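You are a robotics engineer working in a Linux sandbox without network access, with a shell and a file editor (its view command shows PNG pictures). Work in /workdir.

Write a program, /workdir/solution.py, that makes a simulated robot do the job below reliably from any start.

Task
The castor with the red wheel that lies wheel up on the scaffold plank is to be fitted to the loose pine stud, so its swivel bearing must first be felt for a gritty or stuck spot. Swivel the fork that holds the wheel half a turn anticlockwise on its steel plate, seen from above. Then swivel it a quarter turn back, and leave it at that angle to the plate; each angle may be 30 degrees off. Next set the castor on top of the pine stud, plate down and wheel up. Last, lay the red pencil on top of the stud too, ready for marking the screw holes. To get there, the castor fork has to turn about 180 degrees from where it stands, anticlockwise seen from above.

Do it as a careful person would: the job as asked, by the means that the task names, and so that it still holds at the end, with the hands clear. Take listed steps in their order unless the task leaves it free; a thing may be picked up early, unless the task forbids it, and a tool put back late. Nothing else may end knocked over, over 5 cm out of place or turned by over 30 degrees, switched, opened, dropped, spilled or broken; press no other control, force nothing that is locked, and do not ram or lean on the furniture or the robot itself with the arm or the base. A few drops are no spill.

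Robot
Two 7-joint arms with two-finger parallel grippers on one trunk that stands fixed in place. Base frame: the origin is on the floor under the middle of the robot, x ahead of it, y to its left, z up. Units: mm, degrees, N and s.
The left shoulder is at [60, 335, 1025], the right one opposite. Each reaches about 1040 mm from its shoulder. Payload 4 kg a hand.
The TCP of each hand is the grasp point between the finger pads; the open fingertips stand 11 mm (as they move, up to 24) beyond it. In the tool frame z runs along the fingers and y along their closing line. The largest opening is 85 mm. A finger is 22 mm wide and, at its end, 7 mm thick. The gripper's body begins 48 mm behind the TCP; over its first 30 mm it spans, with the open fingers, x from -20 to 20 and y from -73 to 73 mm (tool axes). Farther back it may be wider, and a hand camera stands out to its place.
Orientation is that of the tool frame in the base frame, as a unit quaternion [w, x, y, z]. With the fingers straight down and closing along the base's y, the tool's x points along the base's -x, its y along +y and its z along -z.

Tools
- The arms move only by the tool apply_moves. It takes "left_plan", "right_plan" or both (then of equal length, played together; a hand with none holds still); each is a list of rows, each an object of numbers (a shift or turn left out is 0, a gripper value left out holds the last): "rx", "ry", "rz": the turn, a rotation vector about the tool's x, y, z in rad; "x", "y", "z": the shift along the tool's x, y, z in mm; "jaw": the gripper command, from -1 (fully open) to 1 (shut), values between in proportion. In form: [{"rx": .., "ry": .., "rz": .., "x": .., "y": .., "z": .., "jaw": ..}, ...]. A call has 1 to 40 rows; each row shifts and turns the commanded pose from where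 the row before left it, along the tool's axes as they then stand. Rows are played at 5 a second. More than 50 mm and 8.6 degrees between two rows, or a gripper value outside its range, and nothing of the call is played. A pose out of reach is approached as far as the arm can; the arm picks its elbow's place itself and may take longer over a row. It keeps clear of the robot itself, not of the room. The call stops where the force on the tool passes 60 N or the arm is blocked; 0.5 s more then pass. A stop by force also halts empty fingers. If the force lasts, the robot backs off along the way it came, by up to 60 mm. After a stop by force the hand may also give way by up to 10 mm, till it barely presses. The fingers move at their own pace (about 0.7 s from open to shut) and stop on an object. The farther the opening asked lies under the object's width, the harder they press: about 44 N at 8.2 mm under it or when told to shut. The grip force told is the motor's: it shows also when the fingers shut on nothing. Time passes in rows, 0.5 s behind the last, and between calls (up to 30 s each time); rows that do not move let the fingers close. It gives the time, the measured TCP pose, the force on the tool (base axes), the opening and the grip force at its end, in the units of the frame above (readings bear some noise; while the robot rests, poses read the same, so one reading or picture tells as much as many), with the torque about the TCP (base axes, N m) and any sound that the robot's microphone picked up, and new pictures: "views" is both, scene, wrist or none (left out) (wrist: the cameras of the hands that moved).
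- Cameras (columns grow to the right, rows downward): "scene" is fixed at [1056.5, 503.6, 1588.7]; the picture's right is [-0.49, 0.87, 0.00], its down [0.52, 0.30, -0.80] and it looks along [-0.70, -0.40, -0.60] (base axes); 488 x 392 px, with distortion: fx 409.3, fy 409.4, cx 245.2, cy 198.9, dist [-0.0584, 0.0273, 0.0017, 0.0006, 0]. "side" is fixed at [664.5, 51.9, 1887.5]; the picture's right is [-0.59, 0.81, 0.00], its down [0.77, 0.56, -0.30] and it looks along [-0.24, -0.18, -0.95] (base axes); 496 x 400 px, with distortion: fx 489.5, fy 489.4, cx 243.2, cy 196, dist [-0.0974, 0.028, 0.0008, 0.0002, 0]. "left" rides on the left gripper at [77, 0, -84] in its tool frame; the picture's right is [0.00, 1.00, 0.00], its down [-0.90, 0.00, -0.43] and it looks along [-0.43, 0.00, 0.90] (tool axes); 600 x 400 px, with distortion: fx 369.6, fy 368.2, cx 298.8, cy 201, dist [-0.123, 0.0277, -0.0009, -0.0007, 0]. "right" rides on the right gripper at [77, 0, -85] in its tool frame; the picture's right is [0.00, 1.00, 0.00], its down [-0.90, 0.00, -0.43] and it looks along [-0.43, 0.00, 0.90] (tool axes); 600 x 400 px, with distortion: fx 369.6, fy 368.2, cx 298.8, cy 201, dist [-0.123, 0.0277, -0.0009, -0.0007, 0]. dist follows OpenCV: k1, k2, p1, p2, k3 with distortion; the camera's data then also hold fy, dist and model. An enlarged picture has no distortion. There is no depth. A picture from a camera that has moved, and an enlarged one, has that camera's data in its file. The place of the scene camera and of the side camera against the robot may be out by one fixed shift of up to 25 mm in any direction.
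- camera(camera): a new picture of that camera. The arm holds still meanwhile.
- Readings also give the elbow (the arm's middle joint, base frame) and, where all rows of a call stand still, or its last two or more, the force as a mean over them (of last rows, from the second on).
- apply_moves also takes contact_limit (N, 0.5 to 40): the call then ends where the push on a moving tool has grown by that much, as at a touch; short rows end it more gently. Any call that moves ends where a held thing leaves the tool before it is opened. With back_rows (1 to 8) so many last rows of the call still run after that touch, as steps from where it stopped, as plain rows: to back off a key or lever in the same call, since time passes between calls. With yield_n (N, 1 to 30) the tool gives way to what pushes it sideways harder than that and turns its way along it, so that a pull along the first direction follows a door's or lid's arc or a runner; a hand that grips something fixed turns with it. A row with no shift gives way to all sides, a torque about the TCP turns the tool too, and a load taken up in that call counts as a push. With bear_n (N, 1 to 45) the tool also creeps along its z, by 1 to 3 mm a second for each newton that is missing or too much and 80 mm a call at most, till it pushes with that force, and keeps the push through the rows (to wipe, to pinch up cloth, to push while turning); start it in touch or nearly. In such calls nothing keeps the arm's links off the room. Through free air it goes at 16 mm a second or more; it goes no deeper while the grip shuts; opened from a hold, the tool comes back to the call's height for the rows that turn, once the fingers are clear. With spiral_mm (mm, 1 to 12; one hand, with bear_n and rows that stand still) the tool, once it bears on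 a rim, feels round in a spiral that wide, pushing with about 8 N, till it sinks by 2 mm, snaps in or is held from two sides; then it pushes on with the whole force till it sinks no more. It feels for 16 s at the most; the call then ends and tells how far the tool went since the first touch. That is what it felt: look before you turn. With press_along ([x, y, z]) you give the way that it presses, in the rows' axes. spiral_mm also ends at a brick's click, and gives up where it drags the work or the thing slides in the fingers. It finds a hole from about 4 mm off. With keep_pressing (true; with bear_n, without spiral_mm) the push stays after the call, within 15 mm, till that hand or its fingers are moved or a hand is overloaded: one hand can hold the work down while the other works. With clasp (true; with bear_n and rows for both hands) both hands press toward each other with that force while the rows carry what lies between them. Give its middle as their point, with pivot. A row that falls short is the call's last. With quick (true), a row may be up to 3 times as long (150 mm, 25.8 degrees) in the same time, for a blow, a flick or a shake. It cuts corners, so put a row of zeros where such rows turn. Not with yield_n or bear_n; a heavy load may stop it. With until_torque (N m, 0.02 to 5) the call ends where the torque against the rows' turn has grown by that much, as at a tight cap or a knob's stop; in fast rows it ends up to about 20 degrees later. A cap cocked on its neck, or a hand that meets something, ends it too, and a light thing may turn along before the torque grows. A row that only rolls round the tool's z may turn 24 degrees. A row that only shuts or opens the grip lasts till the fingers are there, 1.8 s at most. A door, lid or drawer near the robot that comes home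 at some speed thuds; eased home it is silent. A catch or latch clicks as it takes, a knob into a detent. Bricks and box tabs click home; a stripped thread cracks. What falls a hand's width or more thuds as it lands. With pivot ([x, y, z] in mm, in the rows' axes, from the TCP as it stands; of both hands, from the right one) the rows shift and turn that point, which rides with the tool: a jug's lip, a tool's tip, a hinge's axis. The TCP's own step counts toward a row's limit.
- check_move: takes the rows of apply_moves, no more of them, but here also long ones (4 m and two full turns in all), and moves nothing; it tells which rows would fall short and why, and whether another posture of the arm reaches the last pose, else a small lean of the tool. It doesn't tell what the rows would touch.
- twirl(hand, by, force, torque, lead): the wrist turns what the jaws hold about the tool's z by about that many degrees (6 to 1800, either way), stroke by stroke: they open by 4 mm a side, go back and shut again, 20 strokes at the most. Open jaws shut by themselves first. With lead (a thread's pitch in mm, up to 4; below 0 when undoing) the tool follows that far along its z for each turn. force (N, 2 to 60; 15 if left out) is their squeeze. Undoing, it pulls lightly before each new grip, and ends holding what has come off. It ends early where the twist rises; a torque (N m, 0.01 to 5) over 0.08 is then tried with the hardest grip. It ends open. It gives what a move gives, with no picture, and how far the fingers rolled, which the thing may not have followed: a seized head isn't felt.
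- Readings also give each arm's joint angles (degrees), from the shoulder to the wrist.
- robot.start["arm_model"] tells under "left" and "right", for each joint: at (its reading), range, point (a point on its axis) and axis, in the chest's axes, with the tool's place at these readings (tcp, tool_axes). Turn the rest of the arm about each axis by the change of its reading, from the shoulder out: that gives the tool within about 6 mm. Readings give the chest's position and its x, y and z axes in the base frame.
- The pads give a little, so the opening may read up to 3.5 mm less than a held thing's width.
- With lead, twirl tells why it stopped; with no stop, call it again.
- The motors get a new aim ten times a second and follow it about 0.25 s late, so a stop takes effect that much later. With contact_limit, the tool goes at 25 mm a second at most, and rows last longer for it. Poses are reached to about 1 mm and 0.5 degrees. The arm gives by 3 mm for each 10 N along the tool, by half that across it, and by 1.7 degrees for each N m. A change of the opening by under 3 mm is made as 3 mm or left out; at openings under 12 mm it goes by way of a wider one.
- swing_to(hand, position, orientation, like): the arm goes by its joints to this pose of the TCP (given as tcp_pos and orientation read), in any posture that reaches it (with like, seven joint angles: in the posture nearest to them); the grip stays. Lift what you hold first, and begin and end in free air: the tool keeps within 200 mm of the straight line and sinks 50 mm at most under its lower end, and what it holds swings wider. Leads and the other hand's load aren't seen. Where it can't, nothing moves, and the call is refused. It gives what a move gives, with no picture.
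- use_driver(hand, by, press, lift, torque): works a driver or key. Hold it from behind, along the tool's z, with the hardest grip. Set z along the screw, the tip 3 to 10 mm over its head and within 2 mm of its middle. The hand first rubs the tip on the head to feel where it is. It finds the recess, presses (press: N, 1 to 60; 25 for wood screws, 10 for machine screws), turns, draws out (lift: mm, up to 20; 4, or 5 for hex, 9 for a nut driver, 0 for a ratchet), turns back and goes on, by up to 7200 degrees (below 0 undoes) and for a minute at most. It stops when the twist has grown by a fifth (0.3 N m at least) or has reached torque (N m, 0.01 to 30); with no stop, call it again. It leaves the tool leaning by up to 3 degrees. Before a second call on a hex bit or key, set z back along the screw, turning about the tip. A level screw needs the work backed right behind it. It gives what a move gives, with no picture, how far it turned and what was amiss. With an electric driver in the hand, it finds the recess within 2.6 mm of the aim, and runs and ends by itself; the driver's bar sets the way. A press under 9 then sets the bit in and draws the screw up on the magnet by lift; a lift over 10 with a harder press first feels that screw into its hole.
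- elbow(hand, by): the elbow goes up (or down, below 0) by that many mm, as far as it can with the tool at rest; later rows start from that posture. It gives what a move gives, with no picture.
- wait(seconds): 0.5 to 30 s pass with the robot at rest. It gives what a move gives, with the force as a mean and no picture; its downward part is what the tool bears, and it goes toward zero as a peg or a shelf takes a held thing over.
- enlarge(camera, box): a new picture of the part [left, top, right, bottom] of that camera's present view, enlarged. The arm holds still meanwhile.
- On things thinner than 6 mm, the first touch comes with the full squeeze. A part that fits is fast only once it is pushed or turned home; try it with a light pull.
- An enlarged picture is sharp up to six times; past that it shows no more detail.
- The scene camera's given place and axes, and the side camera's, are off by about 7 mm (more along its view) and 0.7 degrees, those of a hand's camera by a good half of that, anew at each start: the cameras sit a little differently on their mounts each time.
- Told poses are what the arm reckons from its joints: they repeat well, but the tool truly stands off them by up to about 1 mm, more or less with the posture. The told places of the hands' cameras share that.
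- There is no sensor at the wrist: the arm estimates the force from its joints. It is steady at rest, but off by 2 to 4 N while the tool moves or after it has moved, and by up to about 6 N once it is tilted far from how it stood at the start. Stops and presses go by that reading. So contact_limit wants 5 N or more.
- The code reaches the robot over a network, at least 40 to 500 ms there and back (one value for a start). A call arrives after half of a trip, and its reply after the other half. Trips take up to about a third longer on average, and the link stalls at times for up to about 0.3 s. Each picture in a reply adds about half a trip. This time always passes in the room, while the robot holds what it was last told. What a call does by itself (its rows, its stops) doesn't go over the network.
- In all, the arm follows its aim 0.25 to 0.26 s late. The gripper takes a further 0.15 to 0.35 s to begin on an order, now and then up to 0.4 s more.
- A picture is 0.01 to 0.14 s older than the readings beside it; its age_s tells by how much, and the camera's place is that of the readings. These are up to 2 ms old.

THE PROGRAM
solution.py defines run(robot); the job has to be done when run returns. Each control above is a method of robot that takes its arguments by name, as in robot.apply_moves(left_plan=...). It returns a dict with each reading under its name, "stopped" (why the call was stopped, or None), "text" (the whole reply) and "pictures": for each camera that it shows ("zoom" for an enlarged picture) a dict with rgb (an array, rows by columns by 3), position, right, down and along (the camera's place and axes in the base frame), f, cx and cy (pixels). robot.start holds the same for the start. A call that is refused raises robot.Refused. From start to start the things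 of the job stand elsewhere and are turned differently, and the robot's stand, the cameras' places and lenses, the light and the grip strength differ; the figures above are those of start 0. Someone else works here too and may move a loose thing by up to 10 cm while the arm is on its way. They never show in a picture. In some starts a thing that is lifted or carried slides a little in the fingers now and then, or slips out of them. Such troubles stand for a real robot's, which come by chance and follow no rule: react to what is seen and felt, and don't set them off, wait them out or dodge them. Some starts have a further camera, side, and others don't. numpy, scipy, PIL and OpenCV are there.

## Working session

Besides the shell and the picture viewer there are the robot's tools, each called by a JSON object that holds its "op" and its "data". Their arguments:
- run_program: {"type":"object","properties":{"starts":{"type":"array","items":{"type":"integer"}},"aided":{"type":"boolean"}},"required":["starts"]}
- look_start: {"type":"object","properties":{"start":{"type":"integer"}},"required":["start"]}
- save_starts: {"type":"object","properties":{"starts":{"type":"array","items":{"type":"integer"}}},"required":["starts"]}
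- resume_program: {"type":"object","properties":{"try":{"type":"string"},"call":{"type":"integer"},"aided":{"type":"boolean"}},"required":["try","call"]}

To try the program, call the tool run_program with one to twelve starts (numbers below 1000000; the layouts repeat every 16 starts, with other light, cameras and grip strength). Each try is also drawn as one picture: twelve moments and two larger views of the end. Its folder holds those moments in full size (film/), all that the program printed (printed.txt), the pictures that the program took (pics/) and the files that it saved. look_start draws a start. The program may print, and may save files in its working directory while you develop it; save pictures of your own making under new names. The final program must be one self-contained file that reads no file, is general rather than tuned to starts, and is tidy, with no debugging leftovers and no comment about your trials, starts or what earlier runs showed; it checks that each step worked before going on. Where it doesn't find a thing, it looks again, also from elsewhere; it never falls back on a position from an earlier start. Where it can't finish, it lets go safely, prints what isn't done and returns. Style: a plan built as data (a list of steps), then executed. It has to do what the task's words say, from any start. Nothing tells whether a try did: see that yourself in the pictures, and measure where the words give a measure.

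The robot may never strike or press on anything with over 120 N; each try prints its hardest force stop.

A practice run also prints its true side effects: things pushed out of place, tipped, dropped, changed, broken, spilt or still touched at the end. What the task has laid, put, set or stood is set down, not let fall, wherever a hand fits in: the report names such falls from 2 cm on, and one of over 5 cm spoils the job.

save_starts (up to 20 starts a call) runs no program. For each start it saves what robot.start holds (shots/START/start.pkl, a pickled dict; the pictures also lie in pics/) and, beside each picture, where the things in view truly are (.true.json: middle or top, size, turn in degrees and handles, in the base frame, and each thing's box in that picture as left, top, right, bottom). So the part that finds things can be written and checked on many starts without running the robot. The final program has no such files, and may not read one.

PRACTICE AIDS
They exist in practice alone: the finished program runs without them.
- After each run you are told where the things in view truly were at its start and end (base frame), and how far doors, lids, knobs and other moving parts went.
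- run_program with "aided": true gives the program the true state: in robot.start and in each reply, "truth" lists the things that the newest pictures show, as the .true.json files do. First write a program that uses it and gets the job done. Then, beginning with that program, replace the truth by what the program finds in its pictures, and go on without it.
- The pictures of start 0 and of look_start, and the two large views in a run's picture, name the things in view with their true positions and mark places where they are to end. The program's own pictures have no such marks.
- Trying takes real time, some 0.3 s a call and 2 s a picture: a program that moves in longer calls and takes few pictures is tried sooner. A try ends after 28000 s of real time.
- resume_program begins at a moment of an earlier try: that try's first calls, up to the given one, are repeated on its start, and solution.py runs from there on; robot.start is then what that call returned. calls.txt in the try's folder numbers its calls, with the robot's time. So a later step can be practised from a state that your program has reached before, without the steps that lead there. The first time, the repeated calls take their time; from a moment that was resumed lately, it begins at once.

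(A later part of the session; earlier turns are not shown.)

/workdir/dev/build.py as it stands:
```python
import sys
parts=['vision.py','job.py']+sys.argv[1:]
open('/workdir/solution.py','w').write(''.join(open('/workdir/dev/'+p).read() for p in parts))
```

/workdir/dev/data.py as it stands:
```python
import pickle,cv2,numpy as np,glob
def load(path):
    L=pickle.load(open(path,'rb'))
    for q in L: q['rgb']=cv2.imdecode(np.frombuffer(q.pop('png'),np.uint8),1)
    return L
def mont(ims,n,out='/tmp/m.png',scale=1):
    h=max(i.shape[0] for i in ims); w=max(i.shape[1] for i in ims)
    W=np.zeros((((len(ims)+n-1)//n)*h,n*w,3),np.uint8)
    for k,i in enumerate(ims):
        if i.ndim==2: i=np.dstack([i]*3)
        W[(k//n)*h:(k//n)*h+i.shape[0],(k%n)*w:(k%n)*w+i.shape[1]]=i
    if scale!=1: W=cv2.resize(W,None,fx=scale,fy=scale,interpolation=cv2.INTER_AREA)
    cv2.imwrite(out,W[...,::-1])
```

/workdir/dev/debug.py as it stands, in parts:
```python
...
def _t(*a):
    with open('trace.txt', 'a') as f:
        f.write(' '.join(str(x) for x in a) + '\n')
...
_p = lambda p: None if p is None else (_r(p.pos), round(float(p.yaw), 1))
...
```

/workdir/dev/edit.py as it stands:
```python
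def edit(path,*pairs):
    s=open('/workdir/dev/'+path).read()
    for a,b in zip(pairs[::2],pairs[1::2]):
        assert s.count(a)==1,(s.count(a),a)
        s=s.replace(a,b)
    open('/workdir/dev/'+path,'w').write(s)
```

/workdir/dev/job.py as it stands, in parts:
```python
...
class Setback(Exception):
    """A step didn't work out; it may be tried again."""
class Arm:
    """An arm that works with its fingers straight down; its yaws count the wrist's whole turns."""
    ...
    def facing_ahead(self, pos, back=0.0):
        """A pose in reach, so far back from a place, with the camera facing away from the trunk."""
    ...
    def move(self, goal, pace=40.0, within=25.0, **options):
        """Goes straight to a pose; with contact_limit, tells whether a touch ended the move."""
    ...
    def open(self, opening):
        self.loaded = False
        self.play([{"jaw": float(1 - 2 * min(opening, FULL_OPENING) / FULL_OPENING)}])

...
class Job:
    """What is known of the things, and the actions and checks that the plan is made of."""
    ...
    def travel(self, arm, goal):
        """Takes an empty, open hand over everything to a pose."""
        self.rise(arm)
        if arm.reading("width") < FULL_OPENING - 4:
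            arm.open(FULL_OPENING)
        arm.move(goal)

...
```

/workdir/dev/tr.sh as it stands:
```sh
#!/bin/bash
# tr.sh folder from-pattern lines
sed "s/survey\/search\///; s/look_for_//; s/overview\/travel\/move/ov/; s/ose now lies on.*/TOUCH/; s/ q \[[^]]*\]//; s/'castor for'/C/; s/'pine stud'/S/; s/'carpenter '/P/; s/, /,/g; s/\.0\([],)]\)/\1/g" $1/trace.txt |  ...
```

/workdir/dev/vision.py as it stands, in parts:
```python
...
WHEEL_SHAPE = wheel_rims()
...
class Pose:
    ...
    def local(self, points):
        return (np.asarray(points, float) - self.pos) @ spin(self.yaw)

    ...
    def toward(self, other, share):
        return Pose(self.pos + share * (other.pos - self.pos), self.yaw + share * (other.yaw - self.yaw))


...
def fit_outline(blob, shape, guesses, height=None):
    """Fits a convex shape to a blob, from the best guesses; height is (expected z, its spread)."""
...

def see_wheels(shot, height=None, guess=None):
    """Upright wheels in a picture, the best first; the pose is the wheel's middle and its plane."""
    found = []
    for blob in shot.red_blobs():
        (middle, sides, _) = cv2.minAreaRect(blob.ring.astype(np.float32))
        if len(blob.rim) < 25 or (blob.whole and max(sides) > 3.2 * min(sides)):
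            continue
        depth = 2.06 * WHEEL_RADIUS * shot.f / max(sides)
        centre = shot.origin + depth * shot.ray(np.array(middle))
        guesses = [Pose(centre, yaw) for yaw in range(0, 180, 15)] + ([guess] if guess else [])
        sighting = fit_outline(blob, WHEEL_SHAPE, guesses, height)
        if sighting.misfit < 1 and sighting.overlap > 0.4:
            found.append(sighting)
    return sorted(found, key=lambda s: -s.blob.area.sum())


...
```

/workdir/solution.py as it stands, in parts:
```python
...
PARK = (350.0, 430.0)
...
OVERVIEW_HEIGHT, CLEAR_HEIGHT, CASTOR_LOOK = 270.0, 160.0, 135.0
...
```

```bash
cd /workdir; dev/tr.sh runs/011_start110 "pencil_in None" 45 190; cat dev/show.py
```

```text
      pencil_in None
76.1 r lay_pencil/search/home_in/pencil/ov 2 P [376.2,-77.1,1131] 358.7 F [0.6,1.4,0.4] w 85.1 0.0  
   pic 15 lay_pencil/search/home_in/pencil/overview 
      pencil_in None
77.9 r lay_pencil/search/home_in/pencil/ov 5 P [385.7,-207.5,1130.6] 338.8 F [0.2,1.1,-2.5] w 85.1 0.0  
   pic 16 lay_pencil/search/home_in/pencil/overview 
      pencil_in ([593.8,-223.6,863.9],-11.6)
79.2 r lay_pencil/search/home_in/pencil/ov 3 P [451.4,-175.3,1129.5] 341.8 F [0.1,1.1,-1.4] w 85.1 0.1  
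   pic 17 lay_pencil/search/home_in/pencil/overview 
      pencil_in ([593.2,-224.2,863.9],-11.6)
      choose_pencil_grip (49,([593.2,-224.2,885.9],168.4),44)
84.6 r lay_pencil/grip_pencil/travel/move 23 P [593.3,-224.2,1020.7] 168.5 F [-1.3,1.1,-2.4] w 85.1 0.1  
   pic 18 lay_pencil/grip_pencil/watch_pencil 
      pencil_in ([592.2,-226.7,863.9],-11.5)
      choose_pencil_grip (51,([592.2,-226.7,885.9],168.5),44)
85.8 r lay_pencil/grip_pencil/move 2 P [592.5,-227,1020.8] 168.6 F [-0.9,0.2,-1.7] w 85.1 0.0  
92.2 r lay_pencil/grip_pencil/reach_in/move 22 P [592.4,-227.1,915.4] 168.6 F [1.9,1.4,-2.4] w 44.5 0.2  
   pic 19 lay_pencil/grip_pencil/watch_pencil 
      pencil_in ([622.5,-232.5,863.9],-11.6)
!! Trying to lay the pencil on the stud: the pencil isn't where it was
95.7 r let_go/release/rise/move 6 P [591.7,-226.1,1020.2] 168.1 F [-2.3,0.9,-1.6] w 66.3 0.0  
102.7 r home_in/castor/ov 26 P [312.9,-83.6,1130.1] 360.3 F [-0.5,2.8,-1.6] w 85.1 0.0  
103.7 r home_in/castor/ov 2 P [313.6,-80.3,1130.5] 360.3 F [-0.6,1.5,-2.2] w 85.1 0.0  
   pic 20 home_in/castor/overview 
      note_castor (([463.3,-80.5,898],-86.7),1,'ev',36,'turned',91.4)
105.3 r home_in/stud/ov 3 P [377.1,-77.3,1129.9] 358.1 F [-1.2,2.6,-2.1] w 85.1 0.1  
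   pic 21 home_in/stud/overview 
      see_stud 1.88 ([526.6,-80.5,898.4],2.2)
      pencil_in None
107.0 r lay_pencil/search/home_in/pencil/ov 2 P [376.1,-76.5,1131.1] 358.6 F [-1.8,2.3,-1.9] w 85.1 0.1  
   pic 22 lay_pencil/search/home_in/pencil/overview 
      pencil_in None
108.8 r lay_pencil/search/home_in/pencil/ov 5 P [386.5,-208,1129.8] 339.1 F [-0.5,0.6,-0.9] w 85.1 0.2  
   pic 23 lay_pencil/search/home_in/pencil/overview 
      pencil_in ([624.3,-229.8,863.9],-11.5)
110.3 r lay_pencil/search/home_in/pencil/ov 4 P [483.4,-178.7,1130.2] 340.4 F [0.5,0.6,0] w 85.1 0.2  
   pic 24 lay_pencil/search/home_in/pencil/overview 
      pencil_in ([622.9,-231,863.9],-11.5)
      choose_pencil_grip (56,([622.9,-231,885.9],168.5),44)
115.7 r lay_pencil/grip_pencil/travel/move 23 P [623.9,-231,1020.4] 169.1 F [-1.1,2.1,-2.1] w 85.1 0.1  
   pic 25 lay_pencil/grip_pencil/watch_pencil 
      pencil_in ([621.3,-233.3,863.9],-11.6)
      choose_pencil_grip (58,([621.3,-233.3,885.9],168.4),44)
116.9 r lay_pencil/grip_pencil/move 2 P [620.9,-232.8,1020.4] 168.3 F [-0.2,2.1,-1.8] w 85.1 0.2  
123.5 r lay_pencil/grip_pencil/reach_in/move 23 P [622,-232.9,914.6] 168.3 F [0.2,1.7,-0.7] w 44.1 0.1  
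import sys,pickle,cv2,numpy as np
sys.path.insert(0,'/workdir/dev')
from data import mont
def load2(run):
    out=[]
    with open(f'/workdir/runs/{run}/log.pkl','rb') as f:
        while True:
            try: q=pickle.load(f)
            except EOFError: return out
            q['rgb']=cv2.imdecode(np.frombuffer(q.pop('png'),np.uint8),1); out.append(q)
if __name__=='__main__':
    ims=[]
    for a in sys.argv[1:]:
        run,idx=a.split(':'); L=load2(run)
        for i in idx.split(','):
            im=L[int(i)]['rgb'].copy(); cv2.putText(im,run[-8:]+' '+i,(8,22),0,.7,(0,255,0),2); ims.append(im)
    mont(ims,3 if len(ims)>4 else 2,scale=.66 if len(ims)>4 else .8)
```

```bash
cd /workdir; python3 dev/show.py 011_start110:14,15,18,19,22,25
```

```text
(no output)
```

View /tmp/m.png

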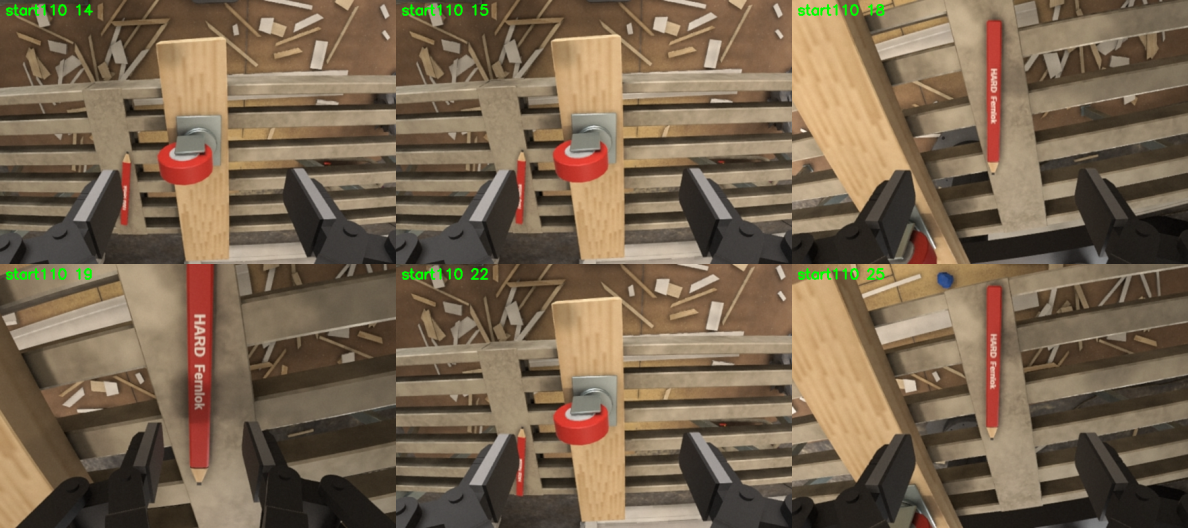

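```bash
cd /workdir; dev/tr.sh runs/011_start101 "set_castor" 36 190; grep -n "pic" runs/011_start107/trace.txt | sed -n 13,19p; grep -n "pic" runs/011_start109/trace.txt | sed -n 13,19p
```

```text
62.8 r set_castor/move 6 P [519.4,78.9,962] 274.3 F [-1.7,-0.5,-2.8] w 38.0 26.3  
63.9 r set_castor/move 2 P [519.8,79.6,970.6] 274.3 F [-0.2,-2.3,-3.7] w 38.0 26.7  
65.4 r set_castor/home_in/hold_over_stud/move 7 P [476.4,-55.8,970] 272.3 F [0.5,0.5,0.6] w 0.0 21.9 ng left the tool; the commanded pose is now the measured one 
!! Trying to set the castor on the stud: what the hand held has slipped out
68.8 r let_go/release/rise/move 4 P [475.8,-55.8,1020.4] 272.3 F [-2.1,-2,-0.1] w 22.0 0.0  
73.7 r home_in/castor/ov 12 P [369.8,79.3,1131.1] 360.1 F [0,-3.8,0.3] w 84.8 0.0  
   pic 12 home_in/castor/overview 
      note_castor (([508,81.1,857.5],-88.9),11,'ev',42,'turned',79.8)
76.0 r home_in/stud/ov 5 P [378.8,-76.9,1130.7] 358.3 F [-2.3,-1,0.5] w 84.8 0.0  
   pic 13 home_in/stud/overview 
      see_stud 2.16 ([524.1,-81.9,898.4],2.2)
      pencil_in ([568.4,-230.1,863.9],5.2)
84.4 r set_castor/grip_fork/travel/move 35 P [508.7,81,994.6] 91.1 F [0,-1.9,1.5] w 84.8 0.0  
   pic 14 set_castor/grip_fork/sight_wheel 
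87.9 r set_castor/grip_fork/travel/move 13 P [507.6,81.3,995.7] 181.0 F [-0.8,-1,2.1] w 84.8 0.0  
   pic 15 set_castor/grip_fork/sight_wheel 
91.4 r set_castor/grip_fork/travel/move 13 P [507.9,81.4,995.8] 271.1 F [-0.9,-0.5,1.6] w 84.8 0.1  
   pic 16 set_castor/grip_fork/sight_wheel 
      align_camera [2.2,-2.2,-3.2]
      note_castor (([506.1,80.7,860.4],-88.4),11,'ev',52,'turned',80.3)
93.4 r set_castor/grip_fork/move 2 P [505.6,80.1,980.7] 271.5 F [0.3,-1.8,2.4] w 84.8 0.1  
98.7 r set_castor/grip_fork/reach_in/move 16 P [505.6,80.7,910.2] 271.5 F [-1.6,-0.3,2.6] w 59.9 0.0  
   pic 17 set_castor/grip_fork 
      wheel_shows 0.96
100.9 r set_castor/grip_fork/grip 1 P [505.8,80.7,910.4] 271.5 F [-1.4,-1.3,1.9] w 38.0 26.9  
102.7 r set_castor/move 6 P [505.7,80.6,970.3] 271.6 F [-1.7,-0.6,-3.9] w 38.0 27.2  
104.8 r set_castor/home_in/hold_over_stud/move 7 P [464.6,-84.4,969.3] 262.7 F [-1.1,-1.4,-2.6] w 38.0 27.0  
   pic 18 set_castor/home_in/hold_over_stud 
      see_stud 1.48 ([527,-77.8,898.4],2.2)
106.2 r set_castor/move 2 P [464.1,-80.3,970] 262.7 F [-0.8,-2.9,-2.2] w 38.0 26.8  
108.6 r set_castor/feel_down/move 11 P [464.6,-80.6,949.1] 262.7 F [-0.1,-3.4,-0.1] w 38.0 26.5 TOUCH
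111.5 r set_castor/release/rise/move 4 P [464.4,-79.6,1021] 262.7 F [-1,-1.7,1.3] w 60.5 0.1  
116.2 r set_castor/home_in/castor/ov 14 P [314.3,-85.4,1129.8] 360.1 F [-0.7,-2.1,1] w 85.1 0.1  
   pic 19 set_castor/home_in/castor/overview 
      note_castor (([465.8,-80.2,896.4],262.3),3,'ev',40,'turned',79.2)
118.0 r set_castor/home_in/stud/ov 3 P [374.6,-75.2,1129.8] 359.2 F [-2.3,-1.3,1.7] w 85.1 0.0  
54:   pic 12 set_castor/home_in/hold_over_stud 
62:   pic 13 set_castor/survey/search/home_in/look_for_castor/overview 
65:   pic 14 set_castor/survey/search/home_in/look_for_stud/overview 
69:   pic 15 lay_pencil/search/home_in/look_for_pencil/overview 
73:   pic 16 lay_pencil/grip_pencil/watch_pencil 
79:   pic 17 lay_pencil/grip_pencil/watch_pencil 
86:   pic 18 survey/search/home_in/look_for_castor/overview 
52:   pic 12 set_castor/home_in/hold_over_stud 
60:   pic 13 set_castor/survey/search/home_in/look_for_castor/overview 
63:   pic 14 set_castor/survey/search/home_in/look_for_stud/overview 
67:   pic 15 lay_pencil/search/home_in/look_for_pencil/overview 
71:   pic 16 lay_pencil/grip_pencil/watch_pencil 
77:   pic 17 lay_pencil/grip_pencil/watch_pencil 
84:   pic 18 survey/search/home_in/look_for_castor/overview 
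```

```bash
cd /workdir/dev; cat build.py; python3 - <<'E'
from edit import edit
edit('vision.py', 'def see_wheels(shot, height=None, guess=None):', 'def see_wheels(shot, guess=None):',
 'sighting = fit_outline(blob, WHEEL_SHAPE, guesses, height)', 'sighting = fit_outline(blob, WHEEL_SHAPE, guesses)',
 '(middle, sides, _) = cv2.minAreaRect(blob.ring', 'middle, sides, _ = cv2.minAreaRect(blob.ring')
E
cat > drop.py <<'E'

_mv = Arm.move
_state = {'done': False}
_lay = Job.way_round_castor
def _way(self, start, end, at):
    way = _lay(self, start, end, at)
    if _state['done']:
        return way
    _state['done'] = True
    k = int(round(self.arms[0].robot.start['left_tcp_pos'][0] * 10 + self.arms[0].robot.start['right_tcp_pos'][1] * 10)) % 6
    target = (44, 48, 52, 57, 62, 70)[k]
    a0, a1 = abs(self.stud.local(start.pos)[1]), abs(self.stud.local(end.pos)[1])
    mid = start.toward(end, (a0 - target) / (a0 - a1))
    _t('DROP at', target, _p(mid))
    self.arm.move(mid, pace=30)
    self.arm.open(35)
    self.arm.open(0)
    raise Setback('dropped for the test')
Job.way_round_castor = _way
E
cat debug.py drop.py > /tmp/tail.py; python3 build.py /tmp/tail.py; tail -5 ../solution.py; awk 'length>120' vision.py job.py
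```

```text
import sys
parts=['vision.py','job.py']+sys.argv[1:]
open('/workdir/solution.py','w').write(''.join(open('/workdir/dev/'+p).read() for p in parts))
                self.travel(arm, arm.facing_ahead(np.array([PARK[0], arm.sign * PARK[1], self.level + OVERVIEW_HEIGHT])))Traceback (most recent call last):
  File "/workdir/dev/build.py", line 3, in <module>
    open('/workdir/solution.py','w').write(''.join(open('/workdir/dev/'+p).read() for p in parts))
                                           ~~~~~~~^^^^^^^^^^^^^^^^^^^^^^^^^^^^^^^^^^^^^^^^^^^^^^^
  File "/workdir/dev/build.py", line 3, in <genexpr>
    open('/workdir/solution.py','w').write(''.join(open('/workdir/dev/'+p).read() for p in parts))
                                                   ~~~~^^^^^^^^^^^^^^^^^^^
FileNotFoundError: [Errno 2] No such file or directory: '/workdir/dev//tmp/tail.py'
```

```bash
cd /workdir/dev; python3 - <<'E'
from edit import edit
edit('job.py', '''                self.travel(arm, arm.facing_ahead(np.array([PARK[0], arm.sign * PARK[1], self.level + OVERVIEW_HEIGHT])))
''', '''                park = np.array([PARK[0], arm.sign * PARK[1], self.level + OVERVIEW_HEIGHT])
                self.travel(arm, arm.facing_ahead(park))
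''')
E
python3 build.py debug.py drop.py; python3 -c "import ast;ast.parse(open('../solution.py').read())"; wc -l ../solution.py
```

```text
1107 ../solution.py
```

{"op": "run_program", "data": {"starts": [120,121,122,123,124,125,126,127], "aided": true}}

```text
start 120: the program ran to its end; ended at 225 s after 122 calls; force stops 0; side effects: none; picture: runs/012_start120/film.png
truly, at the start (base frame, mm): castor fork middle [514.0, 130.0, 886.0], turned to -0.0 degrees (shut 0.0, open 360.0); swivel castor middle [520.0, 130.0, 864.0], turned 180.0 degrees; pine stud middle [530.0, -30.0, 879.0], turned -178.0 degrees; carpenter pencil middle [503.0, -180.0, 864.0], turned -171.0 degrees; castor wheel middle [502.0, 130.0, 912.0], turned to -0.0 degrees (shut 0.0, open 360.0); impact driver middle [517.0, -576.0, 891.0], turned -80.0 degrees
truly, at the end (base frame, mm): castor fork middle [593.0, -36.0, 925.0], turned to 90.2 degrees (shut 0.0, open 360.0); swivel castor middle [593.0, -30.0, 903.0], turned 180.0 degrees; pine stud middle [530.0, -30.0, 879.0], turned -178.0 degrees; carpenter pencil middle [431.0, -32.0, 901.0], turned -178.0 degrees; castor wheel middle [593.0, -48.0, 951.0], turned to -0.2 degrees (shut 0.0, open 360.0); casing piece middle [550.0, 730.0, 868.0], turned -177.0 degrees
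truly, parts that move: castor fork turns from 0 (shut) to 360 (open) degrees: -0 at the start, -0 to 180.2 on the way, 90.2 at the end; castor wheel turns from 0 (shut) to 360 (open) degrees: -0 at the start, -0.2 to -0 on the way, -0.2 at the end; impact driver trigger slides from 0 (shut) to 8 (open) mm: -0 at the start, -0 to -0 on the way, -0 at the end; impact driver chuck turns from 0 (shut) to 360 (open) degrees: 0.8 at the start, 0.8 to 0.8 on the way, 0.8 at the end
Trying to lay the pencil on the stud: the pencil isn't where it was
Trying to lay the pencil on the stud: dropped for the test
Trying to lay the pencil on the stud: the pencil lay too close to the stud
Done.

start 121: the program ran to its end; ended at 166 s after 107 calls; force stops 0; side effects: none; picture: runs/012_start121/film.png
truly, at the start (base frame, mm): castor fork middle [514.0, 80.0, 886.0], turned to -0.0 degrees (shut 0.0, open 360.0); swivel castor middle [520.0, 80.0, 864.0], turned 180.0 degrees; pine stud middle [530.0, -80.0, 879.0], turned -178.0 degrees; carpenter pencil middle [497.0, -220.0, 864.0], turned 180.0 degrees; castor wheel middle [502.0, 80.0, 912.0], turned to -0.0 degrees (shut 0.0, open 360.0); impact driver middle [517.0, -626.0, 891.0], turned -80.0 degrees; battery pack middle [626.0, -596.0, 896.0], turned -80.0 degrees
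truly, at the end (base frame, mm): castor fork middle [599.0, -76.0, 925.0], turned to 90.9 degrees (shut 0.0, open 360.0); swivel castor middle [599.0, -70.0, 903.0], turned 179.0 degrees; pine stud middle [530.0, -75.0, 879.0], turned -179.0 degrees; carpenter pencil middle [441.0, -74.0, 901.0], turned -179.0 degrees; castor wheel middle [599.0, -88.0, 951.0], turned to -3.1 degrees (shut 0.0, open 360.0); casing piece middle [550.0, 680.0, 868.0], turned -177.0 degrees
truly, parts that move: castor fork turns from 0 (shut) to 360 (open) degrees: -0 at the start, -0.4 to 180.8 on the way, 90.9 at the end; castor wheel turns from 0 (shut) to 360 (open) degrees: -0 at the start, -3.1 to 1.1 on the way, -3.1 at the end; impact driver chuck turns from 0 (shut) to 360 (open) degrees: 0.8 at the start, 0.8 to 0.8 on the way, 0.8 at the end; impact driver trigger slides from 0 (shut) to 8 (open) mm: -0 at the start, -0 to -0 on the way, -0 at the end
Trying to lay the pencil on the stud: dropped for the test
Trying to lay the pencil on the stud: something is in the way of the fingers
Done.

start 122: the program ran to its end; ended at 225 s after 109 calls; force stops 0; side effects: none; picture: runs/012_start122/film.png
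truly, at the start (base frame, mm): castor fork middle [514.0, 130.0, 886.0], turned to -0.0 degrees (shut 0.0, open 360.0); swivel castor middle [520.0, 130.0, 864.0], turned 180.0 degrees; pine stud middle [530.0, -30.0, 879.0], turned -178.0 degrees; carpenter pencil middle [627.0, -160.0, 864.0], turned 175.0 degrees; castor wheel middle [502.0, 130.0, 912.0], turned to -0.0 degrees (shut 0.0, open 360.0)
truly, at the end (base frame, mm): castor fork middle [475.0, -43.0, 925.0], turned to 91.2 degrees (shut 0.0, open 360.0); swivel castor middle [474.0, -37.0, 903.0], turned -175.0 degrees; pine stud middle [530.0, -30.0, 879.0], turned -178.0 degrees; carpenter pencil middle [616.0, -29.0, 901.0], turned -179.0 degrees; castor wheel middle [476.0, -55.0, 951.0], turned to -0.1 degrees (shut 0.0, open 360.0); casing piece middle [550.0, 730.0, 868.0], turned -177.0 degrees
truly, parts that move: castor fork turns from 0 (shut) to 360 (open) degrees: -0 at the start, -0 to 180.3 on the way, 91.2 at the end; castor wheel turns from 0 (shut) to 360 (open) degrees: -0 at the start, -0.1 to -0 on the way, -0.1 at the end
Trying to lay the pencil on the stud: dropped for the test
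Trying to lay the pencil on the stud: the pencil lay too close to the stud
Done.

start 123: the program ran to its end; ended at 150 s after 108 calls; force stops 0; side effects: none; picture: runs/012_start123/film.png
truly, at the start (base frame, mm): castor fork middle [514.0, 80.0, 886.0], turned to -0.0 degrees (shut 0.0, open 360.0); swivel castor middle [520.0, 80.0, 864.0], turned 180.0 degrees; pine stud middle [530.0, -80.0, 879.0], turned -178.0 degrees; carpenter pencil middle [580.0, -199.0, 864.0], turned 3.0 degrees; castor wheel middle [502.0, 80.0, 912.0], turned to -0.0 degrees (shut 0.0, open 360.0); impact driver middle [517.0, -626.0, 891.0], turned -80.0 degrees; battery pack middle [626.0, -596.0, 896.0], turned -80.0 degrees
truly, at the end (base frame, mm): castor fork middle [472.0, -84.0, 925.0], turned to 91.5 degrees (shut 0.0, open 360.0); swivel castor middle [472.0, -78.0, 903.0], turned -180.0 degrees; pine stud middle [530.0, -80.0, 879.0], turned -178.0 degrees; carpenter pencil middle [612.0, -130.0, 863.0], turned 2.0 degrees; impact driver middle [517.0, -626.0, 891.0], turned -80.0 degrees; impact driver direction switch middle [495.0, -630.0, 887.0], slid to -0.0 (shut 0.0, open 7.0); impact driver trigger middle [517.0, -646.0, 891.0], slid to -0.0 (shut 0.0, open 8.0); impact driver chuck middle [478.0, -708.0, 889.0], turned to 0.8 degrees (shut 0.0, open 360.0); castor wheel middle [472.0, -96.0, 951.0], turned to 0.0 degrees (shut 0.0, open 360.0); battery pack middle [626.0, -596.0, 896.0], turned -80.0 degrees
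truly, parts that move: castor fork turns from 0 (shut) to 360 (open) degrees: -0 at the start, -0.4 to 176.4 on the way, 91.5 at the end; castor wheel turns from 0 (shut) to 360 (open) degrees: -0 at the start, -0 to 0.1 on the way, 0 at the end; impact driver direction switch slides from 0 (shut) to 7 (open) mm: -0 at the start, -0 to -0 on the way, -0 at the end; impact driver trigger slides from 0 (shut) to 8 (open) mm: -0 at the start, -0 to -0 on the way, -0 at the end; impact driver chuck turns from 0 (shut) to 360 (open) degrees: 0.8 at the start, 0.8 to 0.8 on the way, 0.8 at the end
Trying to lay the pencil on the stud: dropped for the test
Trying to find the castor and the stud: the castor is nowhere in sight
Trying to find the castor and the stud: the castor is nowhere in sight
Not done: find the castor and the stud; set the castor on the stud; lay the pencil on the stud

start 124: the program ran to its end; ended at 207 s after 109 calls; force stops 0; side effects: none; picture: runs/012_start124/film.png
truly, at the start (base frame, mm): castor fork middle [514.0, 80.0, 886.0], turned to -0.0 degrees (shut 0.0, open 360.0); swivel castor middle [520.0, 80.0, 864.0], turned 180.0 degrees; pine stud middle [530.0, -80.0, 879.0], turned -178.0 degrees; carpenter pencil middle [497.0, -220.0, 864.0], turned 180.0 degrees; castor wheel middle [502.0, 80.0, 912.0], turned to -0.0 degrees (shut 0.0, open 360.0)
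truly, at the end (base frame, mm): castor fork middle [582.0, -81.0, 925.0], turned to 91.8 degrees (shut 0.0, open 360.0); swivel castor middle [582.0, -75.0, 903.0], turned 180.0 degrees; pine stud middle [530.0, -80.0, 879.0], turned -178.0 degrees; carpenter pencil middle [425.0, -81.0, 901.0], turned -178.0 degrees; castor wheel middle [582.0, -93.0, 951.0], turned to 0.1 degrees (shut 0.0, open 360.0)
truly, parts that move: castor fork turns from 0 (shut) to 360 (open) degrees: -0 at the start, -0.1 to 178.6 on the way, 91.8 at the end; castor wheel turns from 0 (shut) to 360 (open) degrees: -0 at the start, -0.1 to 0.1 on the way, 0.1 at the end; impact driver trigger slides from 0 (shut) to 8 (open) mm: -0 at the start, -0 to -0 on the way, -0 at the end
Trying to lay the pencil on the stud: dropped for the test
Trying to lay the pencil on the stud: the pencil lay too close to the stud
Done.

start 125: the program ran to its end; ended at 134 s after 92 calls; force stops 0; side effects: none; picture: runs/012_start125/film.png
truly, at the start (base frame, mm): castor fork middle [514.0, 80.0, 886.0], turned to -0.0 degrees (shut 0.0, open 360.0); swivel castor middle [520.0, 80.0, 864.0], turned 180.0 degrees; pine stud middle [530.0, -80.0, 879.0], turned -178.0 degrees; carpenter pencil middle [518.0, -199.0, 864.0], turned 174.0 degrees; castor wheel middle [502.0, 80.0, 912.0], turned to -0.0 degrees (shut 0.0, open 360.0); impact driver middle [517.0, -626.0, 891.0], turned -80.0 degrees; battery pack middle [626.0, -596.0, 896.0], turned -80.0 degrees
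truly, at the end (base frame, mm): castor fork middle [591.0, -81.0, 925.0], turned to 93.9 degrees (shut 0.0, open 360.0); swivel castor middle [591.0, -75.0, 903.0], turned 179.0 degrees; pine stud middle [530.0, -80.0, 879.0], turned -178.0 degrees; carpenter pencil middle [433.0, -83.0, 901.0], turned -178.0 degrees; castor wheel middle [592.0, -93.0, 951.0], turned to 0.1 degrees (shut 0.0, open 360.0); casing piece middle [550.0, 680.0, 868.0], turned -177.0 degrees
truly, parts that move: castor fork turns from 0 (shut) to 360 (open) degrees: -0 at the start, -0 to 180.2 on the way, 93.9 at the end; castor wheel turns from 0 (shut) to 360 (open) degrees: -0 at the start, -0 to 0.3 on the way, 0.1 at the end
Trying to lay the pencil on the stud: dropped for the test
Done.

start 126: the program ran to its end; ended at 161 s after 110 calls; force stops 0; side effects: none; picture: runs/012_start126/film.png
truly, at the start (base frame, mm): castor fork middle [514.0, 80.0, 886.0], turned to -0.0 degrees (shut 0.0, open 360.0); swivel castor middle [520.0, 80.0, 864.0], turned -180.0 degrees; pine stud middle [530.0, -80.0, 879.0], turned -178.0 degrees; carpenter pencil middle [583.0, -222.0, 864.0], turned 168.0 degrees; castor wheel middle [502.0, 80.0, 912.0], turned to -0.0 degrees (shut 0.0, open 360.0)
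truly, at the end (base frame, mm): castor fork middle [471.0, -86.0, 925.0], turned to 91.9 degrees (shut 0.0, open 360.0); swivel castor middle [471.0, -80.0, 903.0], turned -179.0 degrees; pine stud middle [530.0, -80.0, 879.0], turned -178.0 degrees; carpenter pencil middle [588.0, -148.0, 862.0], turned 176.0 degrees; impact driver middle [517.0, -625.0, 891.0], turned -80.0 degrees; impact driver direction switch middle [495.0, -629.0, 887.0], slid to -0.0 (shut 0.0, open 7.0); impact driver trigger middle [517.0, -646.0, 891.0], slid to -0.0 (shut 0.0, open 8.0); impact driver chuck middle [478.0, -708.0, 889.0], turned to 0.8 degrees (shut 0.0, open 360.0); castor wheel middle [472.0, -98.0, 951.0], turned to 0.3 degrees (shut 0.0, open 360.0); battery pack middle [626.0, -595.0, 896.0], turned -80.0 degrees
truly, parts that move: castor fork turns from 0 (shut) to 360 (open) degrees: -0 at the start, -0.2 to 179.2 on the way, 91.9 at the end; castor wheel turns from 0 (shut) to 360 (open) degrees: -0 at the start, -0 to 0.3 on the way, 0.3 at the end; impact driver direction switch slides from 0 (shut) to 7 (open) mm: -0 at the start, -0 to -0 on the way, -0 at the end; impact driver trigger slides from 0 (shut) to 8 (open) mm: -0 at the start, -0 to -0 on the way, -0 at the end; impact driver chuck turns from 0 (shut) to 360 (open) degrees: 0.8 at the start, 0.8 to 0.8 on the way, 0.8 at the end
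Trying to lay the pencil on the stud: dropped for the test
Trying to find the castor and the stud: the castor is nowhere in sight
Trying to find the castor and the stud: the castor is nowhere in sight
Not done: find the castor and the stud; set the castor on the stud; lay the pencil on the stud

start 127: the program ran to its end; ended at 307 s after 215 calls; force stops 0; side effects: none; picture: runs/012_start127/film.png
truly, at the start (base frame, mm): castor fork middle [514.0, 80.0, 886.0], turned to -0.0 degrees (shut 0.0, open 360.0); swivel castor middle [520.0, 80.0, 864.0], turned 180.0 degrees; pine stud middle [530.0, -80.0, 879.0], turned -178.0 degrees; carpenter pencil middle [448.0, -207.0, 864.0], turned -148.0 degrees; castor wheel middle [502.0, 80.0, 912.0], turned to -0.0 degrees (shut 0.0, open 360.0); battery pack middle [626.0, -596.0, 896.0], turned -80.0 degrees; impact driver middle [517.0, -626.0, 891.0], turned -80.0 degrees
truly, at the end (base frame, mm): castor fork middle [579.0, -80.0, 925.0], turned to 91.6 degrees (shut 0.0, open 360.0); swivel castor middle [578.0, -74.0, 903.0], turned -178.0 degrees; pine stud middle [530.0, -80.0, 879.0], turned -178.0 degrees; carpenter pencil middle [426.0, -149.0, 867.0], turned 180.0 degrees; castor wheel middle [579.0, -92.0, 951.0], turned to 0.2 degrees (shut 0.0, open 360.0); casing piece middle [550.0, 680.0, 868.0], turned -177.0 degrees
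truly, parts that move: castor fork turns from 0 (shut) to 360 (open) degrees: -0 at the start, -0.1 to 178.8 on the way, 91.6 at the end; castor wheel turns from 0 (shut) to 360 (open) degrees: -0 at the start, -0 to 0.2 on the way, 0.2 at the end; impact driver chuck turns from 0 (shut) to 360 (open) degrees: 0.8 at the start, 0.8 to 0.8 on the way, 0.8 at the end; impact driver direction switch slides from 0 (shut) to 7 (open) mm: -0 at the start, -0 to -0 on the way, -0 at the end; impact driver trigger slides from 0 (shut) to 8 (open) mm: -0 at the start, -0 to -0 on the way, -0 at the end
Trying to lay the pencil on the stud: dropped for the test
Trying to lay the pencil on the stud: the pencil is nowhere in sight
Trying to lay the pencil on the stud: the pencil is nowhere in sight
Trying to lay the pencil on the stud: the pencil is nowhere in sight
Trying to lay the pencil on the stud: the pencil is nowhere in sight
Trying to lay the pencil on the stud: the pencil is nowhere in sight
Trying to lay the pencil on the stud: the pencil is nowhere in sight
Not done: lay the pencil on the stud
```

```bash
cd /workdir; for s in 120 121 122 123 124 125 126 127; do grep DROP runs/012_start$s/trace.txt; done; for s in 123 126 127; do echo == $s; dev/tr.sh runs/012_start$s DROP 14 170; done
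```

```text
DROP at 48 ([477.5, -79.2, 936.6], 184.1)
DROP at 48 ([471.5, -126.6, 936.4], 180.9)
DROP at 57 ([631.8, -85.2, 936.8], 179.3)
DROP at 44 ([603.6, -121.5, 936.9], 182.4)
DROP at 62 ([467.3, -141.5, 936.6], 181.3)
DROP at 70 ([491.6, -151.1, 937.1], 177.3)
DROP at 70 ([608.9, -148.5, 936.7], 175.0)
DROP at 52 ([440.5, -133.0, 936.6], 195.4)
== 123
DROP at 44 ([603.6,-121.5,936.9],182.4)
95.1 r lay_pencil/move 4 P [603.1,-121.3,937.2] 182.5 F [-1.1,0.6,1.7] w 14.1 41.8  
!! Trying to lay the pencil on the stud: dropped for the test
100.6 r let_go/release/rise/move 5 P [602.9,-121.9,1020.4] 182.5 F [-1.2,1.8,1.6] w 21.8 0.0  
107.7 r home_in/castor/ov 24 P [322.8,-77.3,1130.8] 360.2 F [-1.4,0.5,-0.2] w 85.1 0.0  
   pic 19 home_in/castor/overview {C: ([472,-78,910],91.5),S: ([530,-80,879],-178),P: ([612,-130,863],2)}
109.4 r home_in/castor/ov 5 P [330.3,-208.9,1130.2] 340.3 F [-0.3,2.1,1.7] w 85.1 0.0  
   pic 20 home_in/castor/overview {C: ([472,-78,910],91.5),S: ([530,-80,879],-178),P: ([612,-130,863],2)}
111.3 r home_in/castor/ov 5 P [323.1,-75.1,1129.8] 360.1 F [-1,0.6,0.1] w 85.1 0.1  
   pic 21 home_in/castor/overview {C: ([472,-78,910],91.5),S: ([530,-80,879],-178),P: ([612,-130,863],2)}
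113.4 r home_in/castor/ov 6 P [322.5,101.9,1130.5] 360.1 F [-0.8,1.3,1] w 85.1 0.0  
   pic 22 home_in/castor/overview {C: ([472,-78,910],91.5),S: ([530,-80,879],-178),P: ([612,-130,863],2)}
115.7 r home_in/castor/ov 7 P [452.8,-66.6,1131] 355.1 F [-0.5,0.7,1.6] w 85.1 0.0  
   pic 23 home_in/castor/overview {C: ([472,-78,910],91.5),S: ([530,-80,879],-178),P: ([612,-130,863],2)}
== 126
DROP at 70 ([608.9,-148.5,936.7],175)
99.9 r lay_pencil/move 4 P [609.4,-148,935.4] 175.0 F [0.2,-0.9,1.7] w 14.1 39.7  
!! Trying to lay the pencil on the stud: dropped for the test
105.6 r let_go/release/rise/move 5 P [608.8,-147.9,1020] 175.0 F [1.2,-2.2,1.2] w 21.8 0.2  
112.9 r home_in/castor/ov 25 P [322.9,-78.8,1130.6] 359.9 F [1.5,0.8,-0.6] w 85.1 0.1  
   pic 19 home_in/castor/overview {C: ([471,-80,910],91.9),S: ([530,-80,879],-178),P: ([588,-148,862],176)}
114.7 r home_in/castor/ov 5 P [331,-208.6,1129.5] 340.2 F [0.5,0.4,1.7] w 85.1 0.1  
   pic 20 home_in/castor/overview {C: ([471,-80,910],91.9),S: ([530,-80,879],-178),P: ([588,-148,862],176)}
117.1 r home_in/castor/ov 5 P [323.6,-76,1129.8] 359.9 F [0.6,-0.5,0.1] w 85.1 0.1  
   pic 21 home_in/castor/overview {C: ([471,-80,910],91.9),S: ([530,-80,879],-178),P: ([588,-148,862],176)}
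119.1 r home_in/castor/ov 6 P [321.8,100,1129.6] 360.3 F [0.9,0.2,-1.6] w 85.1 0.0  
   pic 22 home_in/castor/overview {C: ([471,-80,910],91.9),S: ([530,-80,879],-178),P: ([588,-148,862],176)}
122.0 r home_in/castor/ov 7 P [453.2,-66.6,1131.4] 355.5 F [0.5,0.3,0.4] w 85.1 0.1  
   pic 23 home_in/castor/overview {C: ([471,-80,910],91.9),S: ([530,-80,879],-178),P: ([588,-148,862],176)}
== 127
DROP at 52 ([440.5,-133,936.6],195.4)
101.4 r lay_pencil/move 4 P [440.3,-132.6,936.2] 195.9 F [0.3,-1,0.6] w 14.1 32.1  
!! Trying to lay the pencil on the stud: dropped for the test
107.5 r let_go/release/rise/move 5 P [440.1,-133.4,1020.3] 195.6 F [-0.8,-0.1,-0.4] w 22.1 0.0  
114.4 r home_in/castor/ov 22 P [428.9,-65.2,1129] 356.8 F [0.5,-0.2,-0.9] w 85.1 0.0  
   pic 19 home_in/castor/overview {C: ([578,-74,910],91.6),S: ([530,-80,879],-178),P: ([426,-149,867],180)}
      note_castor (([578.8,-74.2,898.3],-85),2,'ev',40,'turned',92.5)
116.1 r home_in/stud/ov 3 P [376.2,-74.4,1130.5] 359.0 F [-0.4,-0.1,-0.9] w 85.1 0.0  
   pic 20 home_in/stud/overview {C: ([578,-74,910],91.6),S: ([530,-80,879],-178),P: ([426,-149,867],180)}
      see_stud 1.57 ([524.7,-79.2,898.1],3)
      pencil_in None
118.0 r lay_pencil/search/home_in/pencil/ov 2 P [375,-76.2,1130.5] 358.5 F [-0.7,1.6,-0.1] w 85.1 0.0  
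   pic 21 lay_pencil/search/home_in/pencil/overview {C: ([578,-74,910],91.6),S: ([530,-80,879],-178),P: ([426,-149,867],180)}
      pencil_in None
```

```bash
cd /workdir; python3 dev/show.py 012_start123:19,20 012_start126:19,22 012_start127:21,22,23,24,25
```

```text
(no output)
```

View /tmp/m.png

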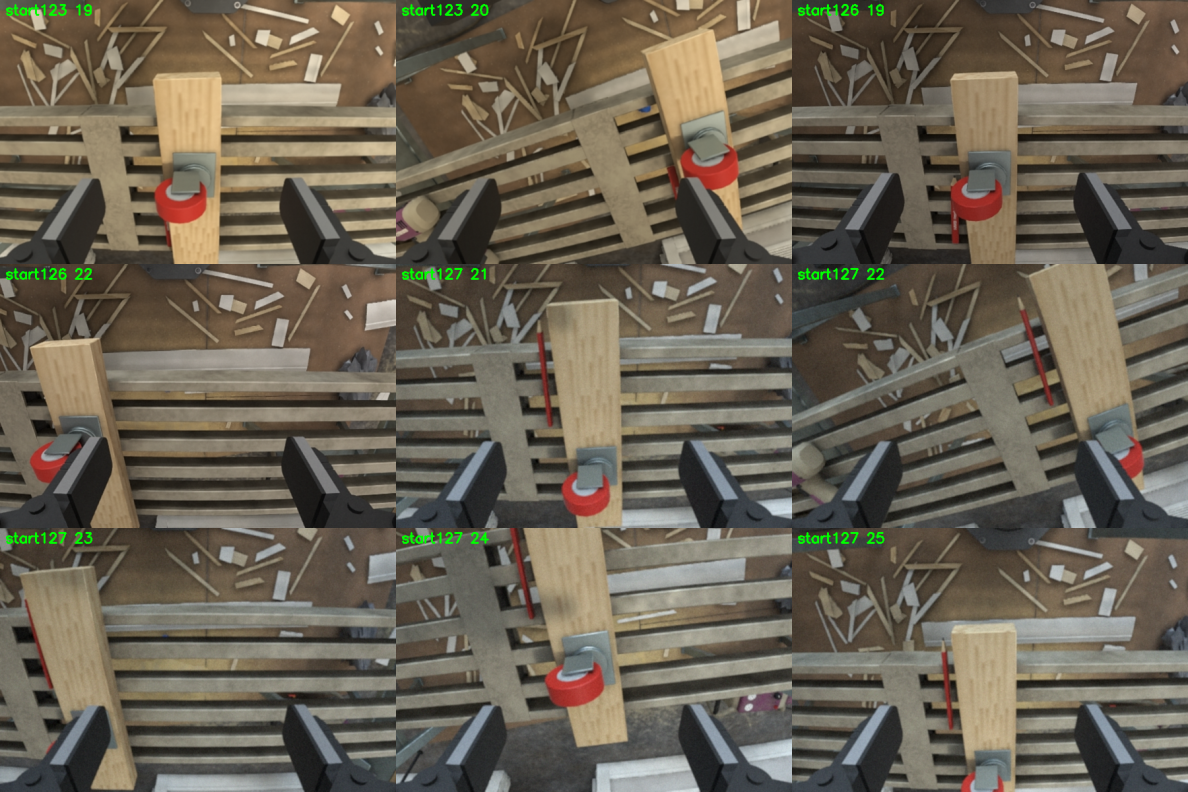

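```bash
cd /workdir; for s in 121 122; do echo == $s; dev/tr.sh runs/012_start$s DROP 60 175 | grep -v "/ov \|see_stud\|note_castor" | sed 's/{C: ([^)]*),/{/' | head -34; done
```

```text
== 121
DROP at 48 ([471.5,-126.6,936.4],180.9)
96.2 r lay_pencil/move 5 P [470.4,-127.3,936.3] 181.1 F [-0.7,-1.5,0.5] w 14.1 28.6  
!! Trying to lay the pencil on the stud: dropped for the test
101.8 r let_go/release/rise/move 5 P [470.4,-127.2,1020.4] 181.3 F [-0.4,-1.5,-0.1] w 22.0 0.1  
   pic 19 home_in/castor/overview {S: ([530,-80,879],-178),P: ([458,-150,863],178)}
   pic 20 home_in/stud/overview {S: ([530,-80,879],-178),P: ([458,-150,863],178)}
      pencil_in ([468.9,-149,863.4],-2)
   pic 21 lay_pencil/search/home_in/pencil/overview {S: ([530,-80,879],-178),P: ([458,-150,863],178)}
      pencil_in ([470.9,-148.5,863.4],-2.1)
      choose_pencil_grip (2,([515.9,-150.2,885.4],357.9),28)
114.5 r lay_pencil/grip_pencil/travel/move 7 P [516.1,-151.6,1019.1] 357.4 F [1.1,-1.2,0.7] w 85.1 0.0  
   pic 22 lay_pencil/grip_pencil/watch_pencil {S: ([530,-80,879],-178),P: ([458,-150,863],178)}
      pencil_in ([468,-148.7,863.4],-2.2)
      choose_pencil_grip (2,([512.9,-150.4,885.4],357.8),28)
115.6 r lay_pencil/grip_pencil/move 2 P [512.6,-149.8,1020.1] 357.9 F [1.4,-1.7,0] w 85.1 0.0  
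122.2 r lay_pencil/grip_pencil/reach_in/move 22 P [513,-150.2,915.5] 357.9 F [0.4,-1.1,1.6] w 27.9 0.1  
   pic 23 lay_pencil/grip_pencil/watch_pencil {S: ([530,-80,879],-178),P: ([458,-150,863],178)}
      pencil_in ([466.8,-149.3,863.4],-2)
123.5 r lay_pencil/grip_pencil/reach_in/move 8 P [512.9,-150,915.5] 358.1 F [0.9,-1.6,0.1] w 27.9 0.8 TOUCH
!! Trying to lay the pencil on the stud: something is in the way of the fingers
126.4 r let_go/release/rise/move 6 P [512.3,-150.3,1020.5] 357.9 F [1,-0.5,-0.7] w 50.0 0.1  
   pic 24 home_in/castor/overview {S: ([530,-76,879],-179),P: ([458,-150,863],178)}
   pic 25 home_in/stud/overview {S: ([530,-76,879],-179),P: ([458,-150,863],178)}
      pencil_in ([469.3,-148.9,863.4],-2)
   pic 26 lay_pencil/search/home_in/pencil/overview {S: ([530,-76,879],-179),P: ([458,-150,863],178)}
      pencil_in ([470.7,-148.7,863.4],-2)
      choose_pencil_grip (2,([470.7,-148.7,885.4],178),28)
138.6 r lay_pencil/grip_pencil/travel/move 24 P [470.5,-147.9,1018.9] 178.1 F [-0.1,-1.2,-0.3] w 85.1 0.1  
   pic 27 lay_pencil/grip_pencil/watch_pencil {S: ([530,-76,879],-179),P: ([458,-150,863],178)}
      pencil_in ([469.9,-149.4,863.4],-2.1)
      choose_pencil_grip (2,([469.9,-149.4,885.4],177.9),28)
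139.8 r lay_pencil/grip_pencil/move 2 P [469.1,-150.1,1020.3] 178.1 F [0.6,-0.9,-0.3] w 85.1 0.2  
146.3 r lay_pencil/grip_pencil/reach_in/move 22 P [469.7,-149.8,915.4] 178.1 F [0.1,-1.3,0.6] w 28.3 0.1  
   pic 28 lay_pencil/grip_pencil/watch_pencil {S: ([530,-76,879],-179),P: ([458,-150,863],178)}
== 122
DROP at 57 ([631.8,-85.2,936.8],179.3)
118.8 r lay_pencil/move 4 P [631.5,-84.8,937] 179.5 F [0.7,-0.1,-0.4] w 14.0 37.5  
!! Trying to lay the pencil on the stud: dropped for the test
125.5 r let_go/release/rise/move 5 P [631.6,-85.9,1020.9] 179.5 F [-1.2,4,-0.8] w 22.0 0.1  
   pic 19 home_in/castor/overview {S: ([530,-30,879],-178),P: ([620,-85,863],179)}
   pic 20 home_in/stud/overview {S: ([530,-30,879],-178),P: ([620,-85,863],179)}
      pencil_in ([626.9,-85.6,863.8],-0.1)
   pic 21 lay_pencil/search/home_in/pencil/overview {S: ([530,-30,879],-178),P: ([620,-85,863],179)}
      pencil_in ([629.1,-85.9,863.8],-0.6)
      choose_pencil_grip (0,([629.1,-85.9,885.8],179.4),44)
144.3 r lay_pencil/grip_pencil/travel/move 23 P [628.8,-85,1021] 179.5 F [-1.2,3,0.2] w 84.8 0.0  
   pic 22 lay_pencil/grip_pencil/watch_pencil {S: ([530,-30,879],-178),P: ([620,-85,863],179)}
      pencil_in ([633,-86.4,863.8],-0.5)
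      choose_pencil_grip (0,([633,-86.4,885.8],179.5),44)
148.3 r lay_pencil/grip_pencil/draw_pencil_out/travel/move 13 P [647.4,-88.9,1020.6] 91.5 F [-1.3,2.1,-1.4] w 84.8 0.1  
159.2 r lay_pencil/grip_pencil/draw_pencil_out/feel_down/move 40 P [648.1,-89.2,900.3] 91.5 F [-1.1,2.3,1.6] w 0.0 22.8  
161.3 r lay_pencil/grip_pencil/draw_pencil_out/feel_down/move 7 P [647.3,-88.4,890.8] 91.5 F [-0.2,1.2,2] w 0.0 22.5 TOUCH
164.7 r lay_pencil/grip_pencil/draw_pencil_out/bear 13 P [649.9,-135.7,890.7] 91.6 F [-1.4,4,8.3] w 0.0 28.0  
167.0 r lay_pencil/grip_pencil/draw_pencil_out/rise/move 7 P [650.4,-137.6,1015.2] 91.5 F [-1.3,1.3,-0.8] w 0.0 22.7  
168.2 r lay_pencil/grip_pencil/draw_pencil_out/rise/move 2 P [649.4,-135.2,1020.8] 91.5 F [-1.9,2.1,-2.1] w 0.0 22.6  
!! Trying to lay the pencil on the stud: the pencil lay too close to the stud
   pic 23 home_in/castor/overview {S: ([530,-30,879],-178),P: ([622,-131,863],179)}
   pic 24 home_in/stud/overview {S: ([530,-30,879],-178),P: ([622,-131,863],179)}
      pencil_in ([632,-130.1,863.8],-0.6)
   pic 25 lay_pencil/search/home_in/pencil/overview {S: ([530,-30,879],-178),P: ([622,-131,863],179)}
      pencil_in ([631.8,-130.7,863.8],-0.6)
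      choose_pencil_grip (15,([631.8,-130.7,885.8],179.4),28)
190.3 r lay_pencil/grip_pencil/travel/move 23 P [632.2,-129.7,1021.5] 179.5 F [-0.7,4.2,-0.5] w 84.8 0.1  
   pic 26 lay_pencil/grip_pencil/watch_pencil {S: ([530,-30,879],-178),P: ([622,-131,863],179)}
      pencil_in ([635.1,-131.6,863.8],-0.5)
      choose_pencil_grip (16,([635.1,-131.6,885.8],179.5),28)
192.1 r lay_pencil/grip_pencil/move 2 P [635.2,-131.2,1019.5] 179.7 F [0,3.3,0.2] w 84.8 0.0  
199.3 r lay_pencil/grip_pencil/reach_in/move 22 P [634.5,-131.1,917] 179.7 F [-1.8,4.3,0.4] w 28.0 0.0  
   pic 27 lay_pencil/grip_pencil/watch_pencil {S: ([530,-30,879],-178),P: ([622,-131,863],179)}
```

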